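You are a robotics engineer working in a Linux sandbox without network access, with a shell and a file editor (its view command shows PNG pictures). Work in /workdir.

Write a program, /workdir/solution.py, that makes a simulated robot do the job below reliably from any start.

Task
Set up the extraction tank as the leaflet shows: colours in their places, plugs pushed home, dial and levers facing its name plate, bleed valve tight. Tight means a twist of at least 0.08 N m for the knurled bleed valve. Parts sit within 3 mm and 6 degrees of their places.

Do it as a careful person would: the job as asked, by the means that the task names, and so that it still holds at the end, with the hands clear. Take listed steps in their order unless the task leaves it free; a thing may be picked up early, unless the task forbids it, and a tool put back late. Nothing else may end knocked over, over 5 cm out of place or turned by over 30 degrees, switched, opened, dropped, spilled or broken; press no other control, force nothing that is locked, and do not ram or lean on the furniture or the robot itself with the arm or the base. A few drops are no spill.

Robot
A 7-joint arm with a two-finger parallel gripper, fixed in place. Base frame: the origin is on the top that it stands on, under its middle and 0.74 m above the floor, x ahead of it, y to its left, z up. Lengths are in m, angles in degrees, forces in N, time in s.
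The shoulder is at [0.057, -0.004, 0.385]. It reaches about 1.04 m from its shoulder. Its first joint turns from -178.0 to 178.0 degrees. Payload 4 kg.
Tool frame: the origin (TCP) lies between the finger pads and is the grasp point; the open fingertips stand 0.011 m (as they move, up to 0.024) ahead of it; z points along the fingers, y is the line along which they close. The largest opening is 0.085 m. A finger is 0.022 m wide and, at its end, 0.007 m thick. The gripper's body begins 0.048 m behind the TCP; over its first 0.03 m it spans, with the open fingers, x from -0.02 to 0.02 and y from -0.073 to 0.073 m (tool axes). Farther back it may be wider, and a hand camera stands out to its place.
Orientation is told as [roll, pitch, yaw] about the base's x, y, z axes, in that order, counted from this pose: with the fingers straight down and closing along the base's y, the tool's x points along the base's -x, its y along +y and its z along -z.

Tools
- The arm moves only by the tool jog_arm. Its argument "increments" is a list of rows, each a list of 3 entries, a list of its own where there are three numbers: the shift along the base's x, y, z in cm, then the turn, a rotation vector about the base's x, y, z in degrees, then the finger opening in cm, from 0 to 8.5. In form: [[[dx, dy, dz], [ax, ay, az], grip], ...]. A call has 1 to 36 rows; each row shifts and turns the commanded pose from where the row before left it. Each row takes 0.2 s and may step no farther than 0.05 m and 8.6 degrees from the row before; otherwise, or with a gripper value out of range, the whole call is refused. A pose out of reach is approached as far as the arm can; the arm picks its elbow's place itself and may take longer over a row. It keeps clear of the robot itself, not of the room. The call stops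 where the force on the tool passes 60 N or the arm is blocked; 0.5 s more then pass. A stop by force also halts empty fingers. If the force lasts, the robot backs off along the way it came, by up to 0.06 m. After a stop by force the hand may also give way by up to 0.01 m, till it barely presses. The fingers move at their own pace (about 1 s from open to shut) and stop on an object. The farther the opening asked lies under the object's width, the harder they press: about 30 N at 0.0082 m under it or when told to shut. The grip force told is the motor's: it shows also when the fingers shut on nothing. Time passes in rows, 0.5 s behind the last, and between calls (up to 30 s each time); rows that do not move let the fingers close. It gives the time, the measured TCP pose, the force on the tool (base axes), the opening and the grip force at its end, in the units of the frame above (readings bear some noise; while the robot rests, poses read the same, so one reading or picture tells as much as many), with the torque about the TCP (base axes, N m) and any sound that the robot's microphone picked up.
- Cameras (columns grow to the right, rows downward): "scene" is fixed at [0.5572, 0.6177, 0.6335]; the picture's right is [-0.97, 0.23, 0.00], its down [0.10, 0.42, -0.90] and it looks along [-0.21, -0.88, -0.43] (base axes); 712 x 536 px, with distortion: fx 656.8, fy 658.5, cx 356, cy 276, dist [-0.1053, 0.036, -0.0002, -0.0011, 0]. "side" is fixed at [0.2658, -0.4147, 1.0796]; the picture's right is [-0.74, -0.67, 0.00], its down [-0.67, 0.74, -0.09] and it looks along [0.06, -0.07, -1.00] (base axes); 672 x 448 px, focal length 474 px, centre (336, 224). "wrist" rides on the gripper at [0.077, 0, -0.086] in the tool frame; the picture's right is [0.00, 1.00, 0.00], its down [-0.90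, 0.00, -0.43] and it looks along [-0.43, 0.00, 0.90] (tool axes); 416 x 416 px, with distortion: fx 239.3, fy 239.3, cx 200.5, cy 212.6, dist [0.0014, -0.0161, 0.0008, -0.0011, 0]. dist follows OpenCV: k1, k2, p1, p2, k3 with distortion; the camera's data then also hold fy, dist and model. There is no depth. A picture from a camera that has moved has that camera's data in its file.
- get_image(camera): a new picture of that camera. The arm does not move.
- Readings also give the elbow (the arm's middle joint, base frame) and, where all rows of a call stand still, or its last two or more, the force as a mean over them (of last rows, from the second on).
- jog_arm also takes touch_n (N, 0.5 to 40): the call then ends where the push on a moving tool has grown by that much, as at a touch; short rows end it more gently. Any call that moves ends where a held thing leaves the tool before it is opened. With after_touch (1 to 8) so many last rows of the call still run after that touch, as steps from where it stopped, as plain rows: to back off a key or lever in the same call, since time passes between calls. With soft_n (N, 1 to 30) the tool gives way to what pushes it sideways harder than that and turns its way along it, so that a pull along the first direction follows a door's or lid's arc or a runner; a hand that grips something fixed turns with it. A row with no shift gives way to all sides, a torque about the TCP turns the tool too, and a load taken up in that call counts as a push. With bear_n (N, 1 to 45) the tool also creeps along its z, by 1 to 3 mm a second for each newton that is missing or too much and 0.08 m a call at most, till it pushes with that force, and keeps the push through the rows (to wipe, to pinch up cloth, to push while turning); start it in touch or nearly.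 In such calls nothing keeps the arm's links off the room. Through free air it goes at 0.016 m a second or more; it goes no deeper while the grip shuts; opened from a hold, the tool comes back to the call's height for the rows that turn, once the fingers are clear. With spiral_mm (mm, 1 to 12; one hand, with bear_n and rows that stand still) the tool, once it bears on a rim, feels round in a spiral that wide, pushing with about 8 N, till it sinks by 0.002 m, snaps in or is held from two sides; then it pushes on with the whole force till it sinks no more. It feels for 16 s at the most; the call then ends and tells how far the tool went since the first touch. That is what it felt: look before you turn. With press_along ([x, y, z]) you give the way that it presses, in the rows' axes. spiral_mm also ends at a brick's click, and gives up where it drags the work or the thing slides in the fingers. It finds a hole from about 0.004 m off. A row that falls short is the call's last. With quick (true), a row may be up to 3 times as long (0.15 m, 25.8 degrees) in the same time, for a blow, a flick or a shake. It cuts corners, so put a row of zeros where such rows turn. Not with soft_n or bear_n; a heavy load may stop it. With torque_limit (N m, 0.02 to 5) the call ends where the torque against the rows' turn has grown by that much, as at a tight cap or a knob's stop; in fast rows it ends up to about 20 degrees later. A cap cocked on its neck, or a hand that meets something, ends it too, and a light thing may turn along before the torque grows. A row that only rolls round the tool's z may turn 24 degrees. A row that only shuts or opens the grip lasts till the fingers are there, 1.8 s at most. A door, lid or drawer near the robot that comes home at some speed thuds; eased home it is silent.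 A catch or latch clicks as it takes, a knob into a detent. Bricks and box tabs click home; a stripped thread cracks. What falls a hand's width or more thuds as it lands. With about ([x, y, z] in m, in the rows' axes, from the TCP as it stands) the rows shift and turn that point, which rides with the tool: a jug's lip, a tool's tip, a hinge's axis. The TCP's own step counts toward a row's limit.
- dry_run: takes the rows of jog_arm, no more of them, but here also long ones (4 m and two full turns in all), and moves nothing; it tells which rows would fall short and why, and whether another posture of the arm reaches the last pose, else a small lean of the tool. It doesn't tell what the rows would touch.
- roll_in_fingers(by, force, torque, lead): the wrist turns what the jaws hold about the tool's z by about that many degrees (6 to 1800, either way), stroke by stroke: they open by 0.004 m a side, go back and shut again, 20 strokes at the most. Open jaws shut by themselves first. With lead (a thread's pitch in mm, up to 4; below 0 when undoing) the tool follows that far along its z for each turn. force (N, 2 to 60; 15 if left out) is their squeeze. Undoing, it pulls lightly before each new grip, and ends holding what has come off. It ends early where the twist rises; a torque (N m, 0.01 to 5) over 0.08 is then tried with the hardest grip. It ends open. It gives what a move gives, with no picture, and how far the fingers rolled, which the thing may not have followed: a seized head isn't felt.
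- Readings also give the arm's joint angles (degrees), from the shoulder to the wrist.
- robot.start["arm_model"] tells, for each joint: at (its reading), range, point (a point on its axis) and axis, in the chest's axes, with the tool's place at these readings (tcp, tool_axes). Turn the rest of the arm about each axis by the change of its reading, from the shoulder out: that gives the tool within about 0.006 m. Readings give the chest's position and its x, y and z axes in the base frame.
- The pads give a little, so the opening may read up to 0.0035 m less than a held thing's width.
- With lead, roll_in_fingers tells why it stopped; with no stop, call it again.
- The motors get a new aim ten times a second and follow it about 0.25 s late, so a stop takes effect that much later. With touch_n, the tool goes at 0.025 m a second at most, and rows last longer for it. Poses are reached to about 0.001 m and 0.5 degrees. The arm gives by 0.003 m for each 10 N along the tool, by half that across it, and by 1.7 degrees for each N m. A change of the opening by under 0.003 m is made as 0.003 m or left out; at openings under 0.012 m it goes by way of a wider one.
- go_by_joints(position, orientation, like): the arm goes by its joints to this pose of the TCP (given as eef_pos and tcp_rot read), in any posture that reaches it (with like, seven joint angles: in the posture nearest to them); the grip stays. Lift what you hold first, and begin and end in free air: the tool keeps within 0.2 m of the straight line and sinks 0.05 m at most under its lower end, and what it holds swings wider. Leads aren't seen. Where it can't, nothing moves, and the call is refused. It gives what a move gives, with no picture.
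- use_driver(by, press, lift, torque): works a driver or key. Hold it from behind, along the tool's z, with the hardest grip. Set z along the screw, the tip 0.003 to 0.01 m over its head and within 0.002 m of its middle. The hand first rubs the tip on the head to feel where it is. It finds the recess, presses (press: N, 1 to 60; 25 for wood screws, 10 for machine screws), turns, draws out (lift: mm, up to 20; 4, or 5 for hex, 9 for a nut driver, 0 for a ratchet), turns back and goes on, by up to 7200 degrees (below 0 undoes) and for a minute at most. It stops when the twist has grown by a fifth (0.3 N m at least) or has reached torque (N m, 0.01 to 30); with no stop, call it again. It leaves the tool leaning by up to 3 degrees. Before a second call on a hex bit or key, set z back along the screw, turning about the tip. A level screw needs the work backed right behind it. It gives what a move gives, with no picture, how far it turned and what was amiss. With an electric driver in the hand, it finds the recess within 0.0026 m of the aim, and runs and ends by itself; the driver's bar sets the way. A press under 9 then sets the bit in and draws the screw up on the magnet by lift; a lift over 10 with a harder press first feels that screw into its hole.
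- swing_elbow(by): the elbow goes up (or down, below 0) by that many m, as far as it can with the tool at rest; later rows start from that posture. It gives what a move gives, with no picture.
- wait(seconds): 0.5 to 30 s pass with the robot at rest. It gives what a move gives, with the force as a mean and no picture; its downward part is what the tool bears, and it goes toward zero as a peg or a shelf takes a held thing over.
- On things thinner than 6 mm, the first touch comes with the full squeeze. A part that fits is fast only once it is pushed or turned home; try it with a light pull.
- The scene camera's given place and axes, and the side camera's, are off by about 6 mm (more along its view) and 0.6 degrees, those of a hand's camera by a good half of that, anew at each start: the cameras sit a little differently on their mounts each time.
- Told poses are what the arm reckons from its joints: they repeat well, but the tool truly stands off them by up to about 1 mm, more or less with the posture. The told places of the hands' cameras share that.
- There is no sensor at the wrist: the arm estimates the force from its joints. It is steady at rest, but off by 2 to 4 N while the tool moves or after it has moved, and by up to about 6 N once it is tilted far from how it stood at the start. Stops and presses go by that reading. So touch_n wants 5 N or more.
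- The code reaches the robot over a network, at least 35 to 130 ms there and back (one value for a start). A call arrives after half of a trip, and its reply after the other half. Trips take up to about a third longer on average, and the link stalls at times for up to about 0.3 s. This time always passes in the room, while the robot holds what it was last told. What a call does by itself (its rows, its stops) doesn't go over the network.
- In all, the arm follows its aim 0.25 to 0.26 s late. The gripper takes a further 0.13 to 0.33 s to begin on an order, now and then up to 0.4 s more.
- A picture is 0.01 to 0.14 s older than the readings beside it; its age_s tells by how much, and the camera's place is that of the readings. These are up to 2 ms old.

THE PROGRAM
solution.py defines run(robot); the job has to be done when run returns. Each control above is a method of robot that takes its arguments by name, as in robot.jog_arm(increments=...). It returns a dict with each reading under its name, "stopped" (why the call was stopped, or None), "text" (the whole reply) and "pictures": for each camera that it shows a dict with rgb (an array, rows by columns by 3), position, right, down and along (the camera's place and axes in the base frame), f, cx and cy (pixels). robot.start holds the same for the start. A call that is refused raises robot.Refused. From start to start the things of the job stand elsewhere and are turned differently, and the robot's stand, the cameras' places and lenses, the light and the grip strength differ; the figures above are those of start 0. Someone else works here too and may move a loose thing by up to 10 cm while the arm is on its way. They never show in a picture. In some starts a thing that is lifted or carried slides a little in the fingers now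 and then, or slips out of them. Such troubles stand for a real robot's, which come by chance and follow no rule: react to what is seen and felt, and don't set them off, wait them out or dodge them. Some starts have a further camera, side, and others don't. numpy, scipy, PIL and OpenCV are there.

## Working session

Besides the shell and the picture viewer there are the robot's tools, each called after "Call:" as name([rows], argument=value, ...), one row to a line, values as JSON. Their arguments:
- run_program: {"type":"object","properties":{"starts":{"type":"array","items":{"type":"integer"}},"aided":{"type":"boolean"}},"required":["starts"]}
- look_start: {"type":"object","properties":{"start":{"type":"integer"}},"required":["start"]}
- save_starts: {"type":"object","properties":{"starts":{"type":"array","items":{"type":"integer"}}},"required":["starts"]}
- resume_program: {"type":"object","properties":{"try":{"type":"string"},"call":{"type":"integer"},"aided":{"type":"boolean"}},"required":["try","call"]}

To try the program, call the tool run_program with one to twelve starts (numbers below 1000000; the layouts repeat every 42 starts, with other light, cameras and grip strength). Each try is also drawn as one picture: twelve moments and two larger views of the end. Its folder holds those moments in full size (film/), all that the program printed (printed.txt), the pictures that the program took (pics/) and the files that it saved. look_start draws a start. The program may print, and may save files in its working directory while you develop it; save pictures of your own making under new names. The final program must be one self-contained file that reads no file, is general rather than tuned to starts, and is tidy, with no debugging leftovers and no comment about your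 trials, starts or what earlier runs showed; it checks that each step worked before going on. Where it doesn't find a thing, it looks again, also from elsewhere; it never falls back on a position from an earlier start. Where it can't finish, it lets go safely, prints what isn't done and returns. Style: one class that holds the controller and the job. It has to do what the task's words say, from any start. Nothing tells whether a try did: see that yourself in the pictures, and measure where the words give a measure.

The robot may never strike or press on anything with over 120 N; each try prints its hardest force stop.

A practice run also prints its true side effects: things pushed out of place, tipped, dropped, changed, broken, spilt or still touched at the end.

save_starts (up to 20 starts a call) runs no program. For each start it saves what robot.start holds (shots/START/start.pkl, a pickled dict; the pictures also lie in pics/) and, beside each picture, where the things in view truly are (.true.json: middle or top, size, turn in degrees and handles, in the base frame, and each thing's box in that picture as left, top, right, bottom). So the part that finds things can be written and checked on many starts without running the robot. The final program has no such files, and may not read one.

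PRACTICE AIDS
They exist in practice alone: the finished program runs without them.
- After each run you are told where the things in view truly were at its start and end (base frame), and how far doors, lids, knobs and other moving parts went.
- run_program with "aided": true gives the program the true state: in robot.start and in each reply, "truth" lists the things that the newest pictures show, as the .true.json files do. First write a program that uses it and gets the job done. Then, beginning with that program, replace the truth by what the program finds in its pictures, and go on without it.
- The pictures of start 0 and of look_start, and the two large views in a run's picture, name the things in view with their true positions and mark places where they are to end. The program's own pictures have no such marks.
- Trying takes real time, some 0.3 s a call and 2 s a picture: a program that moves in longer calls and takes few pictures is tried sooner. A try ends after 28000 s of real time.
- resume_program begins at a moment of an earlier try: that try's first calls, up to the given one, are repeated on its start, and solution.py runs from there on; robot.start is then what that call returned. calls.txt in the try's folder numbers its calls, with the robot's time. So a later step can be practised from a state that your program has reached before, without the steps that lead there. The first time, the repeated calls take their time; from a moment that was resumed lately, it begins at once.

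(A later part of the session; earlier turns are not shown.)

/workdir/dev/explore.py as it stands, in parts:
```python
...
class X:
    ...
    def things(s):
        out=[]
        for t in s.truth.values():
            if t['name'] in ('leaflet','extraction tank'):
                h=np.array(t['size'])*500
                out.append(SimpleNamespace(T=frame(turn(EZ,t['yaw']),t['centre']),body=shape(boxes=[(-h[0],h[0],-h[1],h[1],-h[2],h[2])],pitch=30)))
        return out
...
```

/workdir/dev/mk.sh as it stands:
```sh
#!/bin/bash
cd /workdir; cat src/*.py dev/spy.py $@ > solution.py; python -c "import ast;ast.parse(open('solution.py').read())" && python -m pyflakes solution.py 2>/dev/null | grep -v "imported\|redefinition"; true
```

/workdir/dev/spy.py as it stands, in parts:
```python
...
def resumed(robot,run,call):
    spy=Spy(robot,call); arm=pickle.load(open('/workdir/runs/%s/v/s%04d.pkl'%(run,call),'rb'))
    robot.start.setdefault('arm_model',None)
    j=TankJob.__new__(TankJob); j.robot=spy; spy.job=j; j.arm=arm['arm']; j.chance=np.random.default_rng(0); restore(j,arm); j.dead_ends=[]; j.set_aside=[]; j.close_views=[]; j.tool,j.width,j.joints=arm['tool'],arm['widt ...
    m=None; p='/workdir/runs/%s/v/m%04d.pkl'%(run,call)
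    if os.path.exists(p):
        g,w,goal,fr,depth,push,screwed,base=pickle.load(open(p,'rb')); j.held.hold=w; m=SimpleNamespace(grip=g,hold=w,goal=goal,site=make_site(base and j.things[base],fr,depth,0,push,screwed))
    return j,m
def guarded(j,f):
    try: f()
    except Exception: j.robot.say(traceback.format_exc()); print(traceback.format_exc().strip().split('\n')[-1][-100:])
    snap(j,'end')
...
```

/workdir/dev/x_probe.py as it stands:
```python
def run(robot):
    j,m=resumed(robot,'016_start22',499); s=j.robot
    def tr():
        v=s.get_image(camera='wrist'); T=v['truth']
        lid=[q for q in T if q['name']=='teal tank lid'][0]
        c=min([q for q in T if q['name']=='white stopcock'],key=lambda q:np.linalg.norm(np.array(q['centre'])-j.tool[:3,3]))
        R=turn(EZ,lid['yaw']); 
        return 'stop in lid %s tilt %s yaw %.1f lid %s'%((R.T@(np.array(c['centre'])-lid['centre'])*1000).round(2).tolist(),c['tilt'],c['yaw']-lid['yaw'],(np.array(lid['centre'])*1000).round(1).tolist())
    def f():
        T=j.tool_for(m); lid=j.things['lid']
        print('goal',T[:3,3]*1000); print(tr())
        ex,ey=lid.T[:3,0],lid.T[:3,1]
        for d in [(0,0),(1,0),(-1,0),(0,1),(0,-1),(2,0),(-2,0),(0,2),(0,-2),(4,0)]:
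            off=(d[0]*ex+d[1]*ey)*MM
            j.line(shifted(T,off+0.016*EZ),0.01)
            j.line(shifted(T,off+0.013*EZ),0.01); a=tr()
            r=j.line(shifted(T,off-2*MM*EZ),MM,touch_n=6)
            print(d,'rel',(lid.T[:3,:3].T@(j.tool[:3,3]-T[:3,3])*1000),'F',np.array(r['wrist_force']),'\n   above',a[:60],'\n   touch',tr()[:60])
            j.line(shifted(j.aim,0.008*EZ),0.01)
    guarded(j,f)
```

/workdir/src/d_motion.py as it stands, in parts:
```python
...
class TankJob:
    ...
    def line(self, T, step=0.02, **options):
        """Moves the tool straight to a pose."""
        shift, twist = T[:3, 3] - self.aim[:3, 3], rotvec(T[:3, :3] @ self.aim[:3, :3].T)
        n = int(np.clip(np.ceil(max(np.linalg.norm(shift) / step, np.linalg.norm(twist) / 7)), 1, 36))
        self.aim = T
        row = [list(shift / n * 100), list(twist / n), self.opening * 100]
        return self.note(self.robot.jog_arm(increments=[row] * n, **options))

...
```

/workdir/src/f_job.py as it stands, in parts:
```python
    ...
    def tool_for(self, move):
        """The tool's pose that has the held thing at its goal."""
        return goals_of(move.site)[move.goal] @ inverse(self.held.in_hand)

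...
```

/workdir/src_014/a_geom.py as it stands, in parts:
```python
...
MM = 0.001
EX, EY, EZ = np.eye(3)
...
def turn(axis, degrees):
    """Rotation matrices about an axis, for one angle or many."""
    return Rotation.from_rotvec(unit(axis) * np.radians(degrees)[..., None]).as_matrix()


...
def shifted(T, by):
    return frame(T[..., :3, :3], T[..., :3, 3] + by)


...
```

Call:
resume_program(try="016_start22", call=499, aided=true)

```text
start 22: the program ran to its end; ended at 1216 s after 61 calls; force stops 0; side effects: ex cock2 is still touched; picture: runs/017_start22/film.png
truly, at the start (base frame, m): extraction tank middle [0.513, -0.203, 0.036], turned -143.0 degrees; white tube rack middle [0.842, -0.359, 0.021], turned 70.0 degrees; teal tank lid middle [0.687, -0.467, 0.021], turned -44.0 degrees; red collection tube middle [0.281, -0.128, 0.025], turned -7.0 degrees; yellow collection tube middle [0.225, -0.07, 0.025], turned -146.0 degrees; blue collection tube middle [0.382, -0.141, 0.031], turned 135.0 degrees; vacuum gauge middle [0.495, -0.014, 0.043], turned 135.0 degrees; knurled bleed valve middle [0.438, 0.043, 0.024], turned 135.0 degrees; white stopcock middle [0.363, 0.033, 0.008], turned 135.0 degrees; red sorbent cartridge middle [0.275, 0.032, 0.01], turned 108.0 degrees; white stopcock middle [0.338, -0.179, 0.006], turned -179.0 degrees; yellow sorbent cartridge middle [0.539, 0.044, 0.01], turned -125.0 degrees; white stopcock middle [0.416, 0.099, 0.008], turned 164.0 degrees; blue sorbent cartridge middle [0.34, -0.029, 0.03], turned -31.0 degrees; leaflet middle [0.286, -0.44, 0.133], turned 131.0 degrees; cartridge board middle [0.407, -0.046, 0.012], turned 135.0 degrees
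truly, at the end (base frame, m): extraction tank middle [0.513, -0.203, 0.036], turned -143.0 degrees; white tube rack middle [0.512, -0.202, 0.025], turned 37.0 degrees; teal tank lid middle [0.512, -0.202, 0.08], turned -143.0 degrees; red collection tube middle [0.549, -0.173, 0.039], turned 6.0 degrees; yellow collection tube middle [0.513, -0.202, 0.039], turned -151.0 degrees; blue collection tube middle [0.476, -0.229, 0.039], turned 132.0 degrees; vacuum gauge middle [0.585, -0.189, 0.118], turned -143.0 degrees; knurled bleed valve middle [0.48, -0.268, 0.099], turned 40.0 degrees; white stopcock middle [0.509, -0.197, 0.103], turned -143.0 degrees; red sorbent cartridge middle [0.275, 0.032, 0.01], turned 108.0 degrees; white stopcock middle [0.546, -0.17, 0.104], turned -143.0 degrees; yellow sorbent cartridge middle [0.539, 0.044, 0.01], turned -125.0 degrees; white stopcock middle [0.356, 0.198, 0.016], turned -74.0 degrees; blue sorbent cartridge middle [0.341, -0.031, 0.03], turned -31.0 degrees; cartridge board middle [0.407, -0.048, 0.012], turned 135.0 degrees
goal [364.4 197.9  30.1]
stop in lid [-120.54, -412.53, -53.0] tilt 91 yaw 74.0 lid [512.0, -202.0, 80.0]
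(0, 0) rel [ 0.2 -0.   1.2] F [0.1 0.1 2.8] 
   above stop in lid [-120.54, -412.53, -60.0] tilt 91 yaw 74.0 lid [ 
   touch stop in lid [-120.54, -412.53, -72.0] tilt 91 yaw 73.0 lid [
(1, 0) rel [ 0.9 -0.1  1. ] F [-1.5 -0.9  4. ] 
   above stop in lid [-119.14, -412.33, -61.0] tilt 91 yaw 74.0 lid [ 
   touch stop in lid [-119.14, -412.33, -72.0] tilt 91 yaw 73.0 lid [
(-1, 0) rel [-1.2  0.1  1.3] F [-0.5 -1.1  2.6] 
   above stop in lid [-120.54, -412.53, -60.0] tilt 92 yaw 85.0 lid [ 
   touch stop in lid [-121.34, -411.93, -72.0] tilt 92 yaw 85.0 lid [
(0, 1) rel [-0.   0.9  1.2] F [-0.4 -0.9  2.6] 
   above stop in lid [-119.94, -411.73, -60.0] tilt 91 yaw 71.0 lid [ 
   touch stop in lid [-119.94, -411.73, -72.0] tilt 91 yaw 69.0 lid [
(0, -1) rel [ 0.2 -0.4  1.3] F [0.1 0.6 2.7] 
   above stop in lid [-119.74, -413.13, -61.0] tilt 91 yaw 71.0 lid [ 
   touch stop in lid [-120.54, -412.53, -72.0] tilt 91 yaw 69.0 lid [
(2, 0) rel [ 2.  -0.5  1.3] F [ 0.6 -0.9  2.9] 
   above stop in lid [-118.34, -412.93, -60.0] tilt 91 yaw 90.0 lid [ 
   touch stop in lid [-118.34, -412.93, -72.0] tilt 91 yaw 89.0 lid [
(-2, 0) rel [-2.5  0.5  1.2] F [ 0.3 -0.8  2.1] 
   above stop in lid [-122.74, -412.12, -60.0] tilt 91 yaw 67.0 lid [ 
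   touch stop in lid [-122.74, -412.12, -72.0] tilt 91 yaw 66.0 lid [
(0, 2) rel [0.3 1.3 1.3] F [ 0.1 -1.9  1.8] 
   above stop in lid [-120.13, -410.33, -60.0] tilt 91 yaw 66.0 lid [ 
   touch stop in lid [-120.73, -411.13, -72.0] tilt 91 yaw 65.0 lid [
(0, -2) rel [-0.1 -1.2  1.4] F [-0.5  0.1  2.8] 
   above stop in lid [-120.34, -413.93, -60.0] tilt 92 yaw 79.0 lid [ 
   touch stop in lid [-120.34, -413.93, -72.0] tilt 92 yaw 79.0 lid [
(4, 0) rel [ 4.2 -0.5  1.2] F [ 0.2 -0.6  2.5] 
   above stop in lid [-116.14, -413.34, -61.0] tilt 91 yaw 71.0 lid [ 
   touch stop in lid [-116.14, -413.34, -72.0] tilt 91 yaw 69.0 lid [
```

```bash
cd /workdir && grep -n "SNAP.*lower\|choose" runs/016_start22/log.txt | sed -n 20,52p | cut -c1-110
```

```text
338:SNAP 325 lower cpu 174
350: choose stopcock 1 flat -> board cost 26.5 w26.0 pick45 place45 cam+ tip [ 0.6 -5.8 16.3]
365:SNAP 353 lower cpu 177
381: choose stopcock 1  -> lid cost 6.4 w14.9 pick0 place0 cam- tip [ 0.  -0.  14.5]
396:SNAP 381 lower cpu 181
408: choose stopcock 1  -> lid cost 0.9 w14.9 pick3 place0 cam- tip [ 0.  -0.1 14.8]
414:SNAP 398 lower cpu 184
436: choose stopcock 2  -> ground cost 37.2 w35.0 pick15 place15 cam- tip [-1.1  1.9 17.5]
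455: choose stopcock 2  -> ground cost 38.6 w35.0 pick45 place45 cam- tip [-0.9 -4.9 17.4]
468:SNAP 444 lower cpu 208
479: choose stopcock 2 flat -> lid cost 28.9 w26.0 pick45 place44 cam+ tip [ 0.6 -5.7 22. ]
494:SNAP 469 lower cpu 210
512: choose stopcock 3  -> ground cost 32.3 w26.4 pick1 place2 cam- tip [-2.  -5.8 21.4]
525:SNAP 499 lower cpu 214
536: choose stopcock 3 flat -> board cost 25.2 w26.0 pick45 place43 cam+ tip [ 0.7 -5.6 18.6]
549:SNAP 524 lower cpu 216
562: choose stopcock 3  -> lid cost 6.9 w14.9 pick0 place0 cam+ tip [-0.  -0.  14.5]
577:SNAP 551 lower cpu 218
597: choose red cartridge  -> ground cost 10.2 w18.6 pick15 place13 cam- tip [-2.7 -6.3 34.1]
609:SNAP 581 lower cpu 227
621: choose red cartridge  -> lid cost 14.4 w18.6 pick45 place43 cam+ tip [-0.5 -1.3 27. ]
637:SNAP 608 lower cpu 236
657: choose yellow cartridge  -> lid cost 12.7 w18.6 pick45 place43 cam+ tip [ 0.5 -1.3 27. ]
673:SNAP 641 lower cpu 252
693: choose blue cartridge  -> lid cost 19.9 w18.6 pick45 place43 cam+ tip [-0.1 -1.4 47. ]
709:SNAP 675 lower cpu 269
721: choose blue cartridge  -> lid cost 7.5 w18.6 pick35 place35 cam+ tip [ 0.5  3.9 50. ]
727:SNAP 692 lower cpu 271
739: choose blue cartridge  -> lid cost 7.5 w18.6 pick35 place36 cam+ tip [ 0.5  4.1 50. ]
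745:SNAP 709 lower cpu 273
757: choose blue cartridge  -> board cost 8.3 w18.6 pick36 place36 cam+ tip [ 0.5  4.3 50. ]
761:SNAP 724 lower cpu 274
784: choose blue cartridge  -> ground cost 36.1 w71.0 pick15 place15 cam- tip [-1.2 -1.6 35.5]
```

```bash
cd /workdir && sed -i "s/'016_start22',499/'016_start22',551/" dev/x_probe.py && sed -i "s/print(d,'rel'.*/print(d,'rel',(lid.T[:3,:3].T@(j.tool[:3,3]-T[:3,3])*1000),'F',np.array(r['wrist_force']),tr()[11:60])/; s/; a=tr()//" dev/x_probe.py && dev/mk.sh dev/x_probe.py
```

```text
(no output)
```

Call:
resume_program(try="016_start22", call=551, aided=true)

```text
start 22: the program ran to its end; ended at 1296 s after 51 calls; force stops 0; side effects: ex cock2 is still touched; picture: runs/018_start22/film.png
truly, at the start (base frame, m): extraction tank middle [0.513, -0.203, 0.036], turned -143.0 degrees; white tube rack middle [0.842, -0.359, 0.021], turned 70.0 degrees; teal tank lid middle [0.687, -0.467, 0.021], turned -44.0 degrees; red collection tube middle [0.281, -0.128, 0.025], turned -7.0 degrees; yellow collection tube middle [0.225, -0.07, 0.025], turned -146.0 degrees; blue collection tube middle [0.382, -0.141, 0.031], turned 135.0 degrees; vacuum gauge middle [0.495, -0.014, 0.043], turned 135.0 degrees; knurled bleed valve middle [0.438, 0.043, 0.024], turned 135.0 degrees; white stopcock middle [0.363, 0.033, 0.008], turned 135.0 degrees; red sorbent cartridge middle [0.275, 0.032, 0.01], turned 108.0 degrees; white stopcock middle [0.338, -0.179, 0.006], turned -179.0 degrees; yellow sorbent cartridge middle [0.539, 0.044, 0.01], turned -125.0 degrees; white stopcock middle [0.416, 0.099, 0.008], turned 164.0 degrees; blue sorbent cartridge middle [0.34, -0.029, 0.03], turned -31.0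 degrees; leaflet middle [0.286, -0.44, 0.133], turned 131.0 degrees; cartridge board middle [0.407, -0.046, 0.012], turned 135.0 degrees
truly, at the end (base frame, m): extraction tank middle [0.513, -0.203, 0.036], turned -143.0 degrees; white tube rack middle [0.512, -0.202, 0.025], turned 37.0 degrees; teal tank lid middle [0.512, -0.203, 0.08], turned -143.0 degrees; red collection tube middle [0.549, -0.173, 0.039], turned 6.0 degrees; vacuum gauge middle [0.584, -0.19, 0.118], turned -143.0 degrees; knurled bleed valve middle [0.479, -0.269, 0.099], turned 40.0 degrees; white stopcock middle [0.508, -0.198, 0.104], turned -143.0 degrees; red sorbent cartridge middle [0.275, 0.032, 0.01], turned 108.0 degrees; white stopcock middle [0.545, -0.171, 0.104], turned -143.0 degrees; yellow sorbent cartridge middle [0.539, 0.044, 0.01], turned -125.0 degrees; white stopcock middle [0.469, -0.226, 0.118], turned -145.0 degrees; blue sorbent cartridge middle [0.341, -0.03, 0.03], turned -31.0 degrees; cartridge board middle [0.408, -0.047, 0.012], turned 135.0 degrees; leaflet middle [0.286, -0.44, 0.133], turned 131.0 degrees; lid board middle [0.736, -0.37, 0.003], turned 138.0 degrees
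goal [ 475.8 -228.6  125.3]
stop in lid [45.19, -6.5, 52.0] tilt 0 yaw 0.0 lid [512.0, -202.0, 80.0]
(0, 0) rel [0.1 0.7 7.8] F [-0.9 -2.   3.1]  [45.19, -6.5, 30.0] tilt 1 yaw -1.0 lid [513.0, 
(1, 0) rel [0.4 0.1 8.1] F [ 1.3 -1.7  3.9]  [45.98, -7.1, 31.0] tilt 2 yaw 0.0 lid [513.0, -
(-1, 0) rel [-0.2 -0.5  7.9] F [-1.1 -0.6  3. ]  [45.98, -7.1, 30.0] tilt 3 yaw -1.0 lid [513.0, 
(0, 1) rel [0.2 0.9 7.8] F [-0.9 -1.3  3.4]  [45.79, -5.7, 30.0] tilt 2 yaw -1.0 lid [513.0, 
(0, -1) rel [-0.1 -0.   7.7] F [-0.2 -0.3  3. ]  [45.98, -7.1, 30.0] tilt 3 yaw -1.0 lid [513.0, 
(2, 0) rel [ 1.1 -0.1  7.9] F [ 1.4 -0.9  2.7]  [45.19, -6.5, 30.0] tilt 4 yaw -2.0 lid [512.0, 
(-2, 0) rel [-1.1 -1.   9.6] F [-0.6 -0.2  1.7]  [43.18, -7.5, 32.0] tilt 3 yaw -2.0 lid [512.0, 
(0, 2) rel [0.1 1.4 9.3] F [-1.5 -1.   3.3]  [44.39, -5.9, 32.0] tilt 4 yaw -1.0 lid [512.0, 
(0, -2) rel [-0.  -1.1  8.7] F [0.2 0.1 2.5]  [43.98, -8.1, 31.0] tilt 3 yaw -2.0 lid [512.0, 
(4, 0) rel [ 2.2 -0.   8.8] F [1.2 0.2 2.5]  [45.98, -7.1, 31.0] tilt 4 yaw -1.0 lid [512.0,
```

```bash
cd /workdir && cat > dev/x_probe.py <<'EOF'
def run(robot):
    j,m=resumed(robot,'016_start22',551); s=j.robot
    def tr():
        v=s.get_image(camera='wrist'); T=v['truth']
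        lid=[q for q in T if q['name']=='teal tank lid'][0]
        c=min([q for q in T if q['name']=='white stopcock'],key=lambda q:np.linalg.norm(np.array(q['centre'])-j.tool[:3,3]))
        R=turn(EZ,lid['yaw']); 
        return '%s tilt %s'%((R.T@(np.array(c['centre'])-lid['centre'])*1000).round(1).tolist(),c['tilt'])
    def f():
        T=j.tool_for(m); lid=j.things['lid']
        def show(t,r): print(t,'rel',(lid.T[:3,:3].T@(j.tool[:3,3]-T[:3,3])*1000),'F',lid.T[:3,:3].T@np.array(r['wrist_force']),'snap'*('snap' in r['text']),r['text'].split('\n')[0][:0],tr())
        show('over',j.line(shifted(T,0.013*EZ),0.01))
        for k in range(14):
            r=j.line(shifted(j.aim,-1.5*MM*EZ),0.01); show(k,r)
            if 'snap' in r['text'] or r['wrist_force'][2]>35: break
    guarded(j,f)
EOF
dev/mk.sh dev/x_probe.py
```

```text
(no output)
```

Call:
resume_program(try="016_start22", call=551, aided=true)

```text
start 22: the program ran to its end; ended at 1258 s after 24 calls; force stops 0; side effects: ex cock2 is still touched; picture: runs/019_start22/film.png
truly, at the start (base frame, m): extraction tank middle [0.513, -0.203, 0.036], turned -143.0 degrees; white tube rack middle [0.842, -0.359, 0.021], turned 70.0 degrees; teal tank lid middle [0.687, -0.467, 0.021], turned -44.0 degrees; red collection tube middle [0.281, -0.128, 0.025], turned -7.0 degrees; yellow collection tube middle [0.225, -0.07, 0.025], turned -146.0 degrees; blue collection tube middle [0.382, -0.141, 0.031], turned 135.0 degrees; vacuum gauge middle [0.495, -0.014, 0.043], turned 135.0 degrees; knurled bleed valve middle [0.438, 0.043, 0.024], turned 135.0 degrees; white stopcock middle [0.363, 0.033, 0.008], turned 135.0 degrees; red sorbent cartridge middle [0.275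, 0.032, 0.01], turned 108.0 degrees; white stopcock middle [0.338, -0.179, 0.006], turned -179.0 degrees; yellow sorbent cartridge middle [0.539, 0.044, 0.01], turned -125.0 degrees; white stopcock middle [0.416, 0.099, 0.008], turned 164.0 degrees; blue sorbent cartridge middle [0.34, -0.029, 0.03], turned -31.0 degrees; leaflet middle [0.286, -0.44, 0.133], turned 131.0 degrees; cartridge board middle [0.407, -0.046, 0.012], turned 135.0 degrees
truly, at the end (base frame, m): extraction tank middle [0.513, -0.203, 0.036], turned -143.0 degrees; white tube rack middle [0.512, -0.202, 0.025], turned 37.0 degrees; teal tank lid middle [0.513, -0.202, 0.08], turned -143.0 degrees; red collection tube middle [0.549, -0.173, 0.039], turned 6.0 degrees; vacuum gauge middle [0.585, -0.188, 0.118], turned -143.0 degrees; knurled bleed valve middle [0.48, -0.268, 0.099], turned 40.0 degrees; white stopcock middle [0.509, -0.197, 0.104], turned -143.0 degrees; red sorbent cartridge middle [0.275, 0.032, 0.01], turned 108.0 degrees; white stopcock middle [0.546, -0.17, 0.104], turned -143.0 degrees; yellow sorbent cartridge middle [0.539, 0.044, 0.01], turned -125.0 degrees; white stopcock middle [0.473, -0.225, 0.103], turned -144.0 degrees; blue sorbent cartridge middle [0.341, -0.03, 0.03], turned -31.0 degrees; cartridge board middle [0.408, -0.047, 0.012], turned 135.0 degrees; leaflet middle [0.286, -0.44, 0.133], turned 131.0 degrees; lid board middle [0.736, -0.37, 0.003], turned 138.0 degrees
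over rel [ 0.5 -0.  13.1] F [ 0.5 -0.9  1.7]   [45.2, -6.5, 36.0] tilt 0
0 rel [ 0.3  0.  11.5] F [ 0.6 -0.2  0.9]   [45.2, -6.5, 34.0] tilt 0
1 rel [ 0.4  0.1 10.1] F [0.5 0.3 1.6]   [45.2, -6.5, 33.0] tilt 0
2 rel [0.5 0.9 9.6] F [2.3 1.1 2.6]   [46.6, -6.3, 32.0] tilt 1
3 rel [0.4 0.8 9. ] F [3.2 1.4 5. ]   [46.6, -6.3, 31.0] tilt 1
4 rel [0.4 0.7 7.9] F [2.7 1.2 7. ]   [46.6, -6.3, 30.0] tilt 1
5 rel [0.4 0.7 7.7] F [3.1 0.8 8.9]   [46.6, -6.3, 30.0] tilt 1
6 rel [0.3 0.8 6.1] F [ 3.4  0.1 10.5]   [46.6, -6.3, 29.0] tilt 1
7 rel [0.3 0.8 5.6] F [ 3.5 -0.2 12. ]   [46.6, -6.3, 28.0] tilt 1
8 rel [0.2 0.7 5.3] F [ 3.7 -0.7 13.9]   [46.6, -6.3, 28.0] tilt 1
9 rel [0.2 0.7 4.8] F [ 4.  -1.4 16.1]   [45.8, -5.7, 27.0] tilt 1
10 rel [0.2 1.  1. ] F [ 4.1 -0.6 11.8] snap  [45.8, -5.7, 23.0] tilt 1
```

```bash
cd /workdir && cat dev/lib2.py dev/t23.py dev/t22.py dev/edit.py; ls runs | tr '\n' ' '
```

```text
import pickle,sys,glob,os,time
exec(open('/workdir/dev/lib.py').read())
exec(''.join(open(f).read() for f in sorted(glob.glob('/workdir/src/[d-f]*.py'))))
def job(run,n):
    d=state(run,n); j=TankJob.__new__(TankJob); j.chance=np.random.default_rng(0); j.things=things_of(d); j.dead_ends=[]; j.set_aside=[]; j.close_views=[]
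    for k in ('mount','camera_offsets','cast','top','opening','aim','arm','tool','width','joints'): setattr(j,k,d[k])
    for k,v in d['extra'].items(): setattr(j,k,v)
    j.assembly=[j.things[n] for n in d['assembly']]; j.held=d['held'] and j.things[d['held']]
    return j
def P(*p): return frame(p=np.array(p)*MM)
def desc(m,t):
    if m is None: return 'none'
    t=m.thing; a=t.T@m.grip; b=goals_of(m.site)[m.goal]@m.grip
    return t.name+' > %s cost %.1f w%.1f pick%.0f place%.0f cam%s tip %s'%(m.site.base.name if m.site.base else 'ground',m.cost,m.hold.width/MM,between(a[:3,2],-EZ),between(b[:3,2],-EZ),'+' if b[2,0]>0 else '-',(spot(m.grip,[0,0,finger_reach(m.hold.width)])/MM).round(1))
def job_at(run,n):
    d=pickle.load(open('/workdir/runs/%s/v/%04d.pkl'%(run,n),'rb'))['state']; last=state(run,snaps(run)[-1])
    j=job(run,snaps(run)[-1]); j.things=things_of(d)
    for k in ('opening','aim','tool','width','joints'): setattr(j,k,d[k])
    j.assembly=[j.things[n] for n in d['assembly']]; j.held=d['held'] and j.things[d['held']]
    return j
exec(open('/workdir/dev/lib2.py').read())
TRUE={'board':'cartridge board','tank':'extraction tank','lid':'teal tank lid','rack':'white tube rack','gauge':'vacuum gauge','valve':'knurled bleed valve'}
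def key(n):
    w=n.split(); return TRUE.get(n) or ('white stopcock' if w[0]=='stopcock' else w[0]+(' collection tube' if w[-1]=='tube' else ' sorbent cartridge'))
np.set_printoptions(precision=1)
for r in sorted(glob.glob('runs/01[1-46-9]*')+glob.glob('runs/0[2-9]*')):
    run=os.path.basename(r)
    if sys.argv[1:] and run[:3] not in sys.argv[1:]: continue
    last=None; pairs=0
    for n in calls(run):
        d=pickle.load(open('runs/%s/v/%04d.pkl'%(run,n),'rb')); st=d['state']; h=st['held']
        if not h or not d['truth']: last=None; continue
        T=st['things'][h][0]; c=[q for q in d['truth'] if q['name']==key(h)]
        if not c: continue
        q=min(c,key=lambda q:np.linalg.norm(T[:3,3]-q['centre'])); p=spot(inverse(st['tool']),q['centre'])/MM
        if last is not None:
            pairs+=1
            if np.linalg.norm(p-last[0])>2: print(run,last[1],n,h,'slid',p-last[0],'world',st['tool'][:3,:3]@(p-last[0]),'down before',-last[2][2,:3],'now',-st['tool'][2,:3],'tilt',last[3],q['tilt'])
        last=p,n,st['tool'],q['tilt']
exec(open('/workdir/dev/lib2.py').read())
run=sys.argv[1]; ims=[]
for n in map(int,sys.argv[2:]):
    v=shot(run,n,maps=False); name=v.state['held']; t=v.things[name]; t.T=v.tool@t.in_hand
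    a=after(run,n)[name]; a.T=v.tool@a.in_hand
    c=spot(v.tool,[0,0,0.015])*0.5+0.5*middle_of(t)
    ims.append(np.vstack([label(overlay(v,x,c,75,300),'%d %s'%(n,name)) for x in ([],[t],[a])]))
cv2.imwrite('viz/a.png',np.hstack(ims))
def sub(p,*pairs):
    s=open(p).read()
    for a,b in pairs:
        assert s.count(a)==1,(p,a,s.count(a))
        s=s.replace(a,b)
    open(p,'w').write(s)
def span(p,a,b,new):
    s=open(p).read(); i=s.index(a); k=s.index(b,i) if b else len(s); open(p,'w').write(s[:i]+new+s[k:])
002_start1 005_start13 006_start20 007_start21 008_start41 009_start0 009_start22 010_start12 010_start16 010_start2 010_start23 010_start24 010_start29 010_start30 010_start33 010_start7 010_start9 011_start0 011_start21 012_start2 012_start27 013_start2 013_start27 014_start0 014_start1 014_start13 014_start17 014_start2 014_start21 014_start24 014_start27 014_start34 014_start5 014_start7 014_start9 015_start34 016_start0 016_start22 017_start22 018_start22 019_start22 
```

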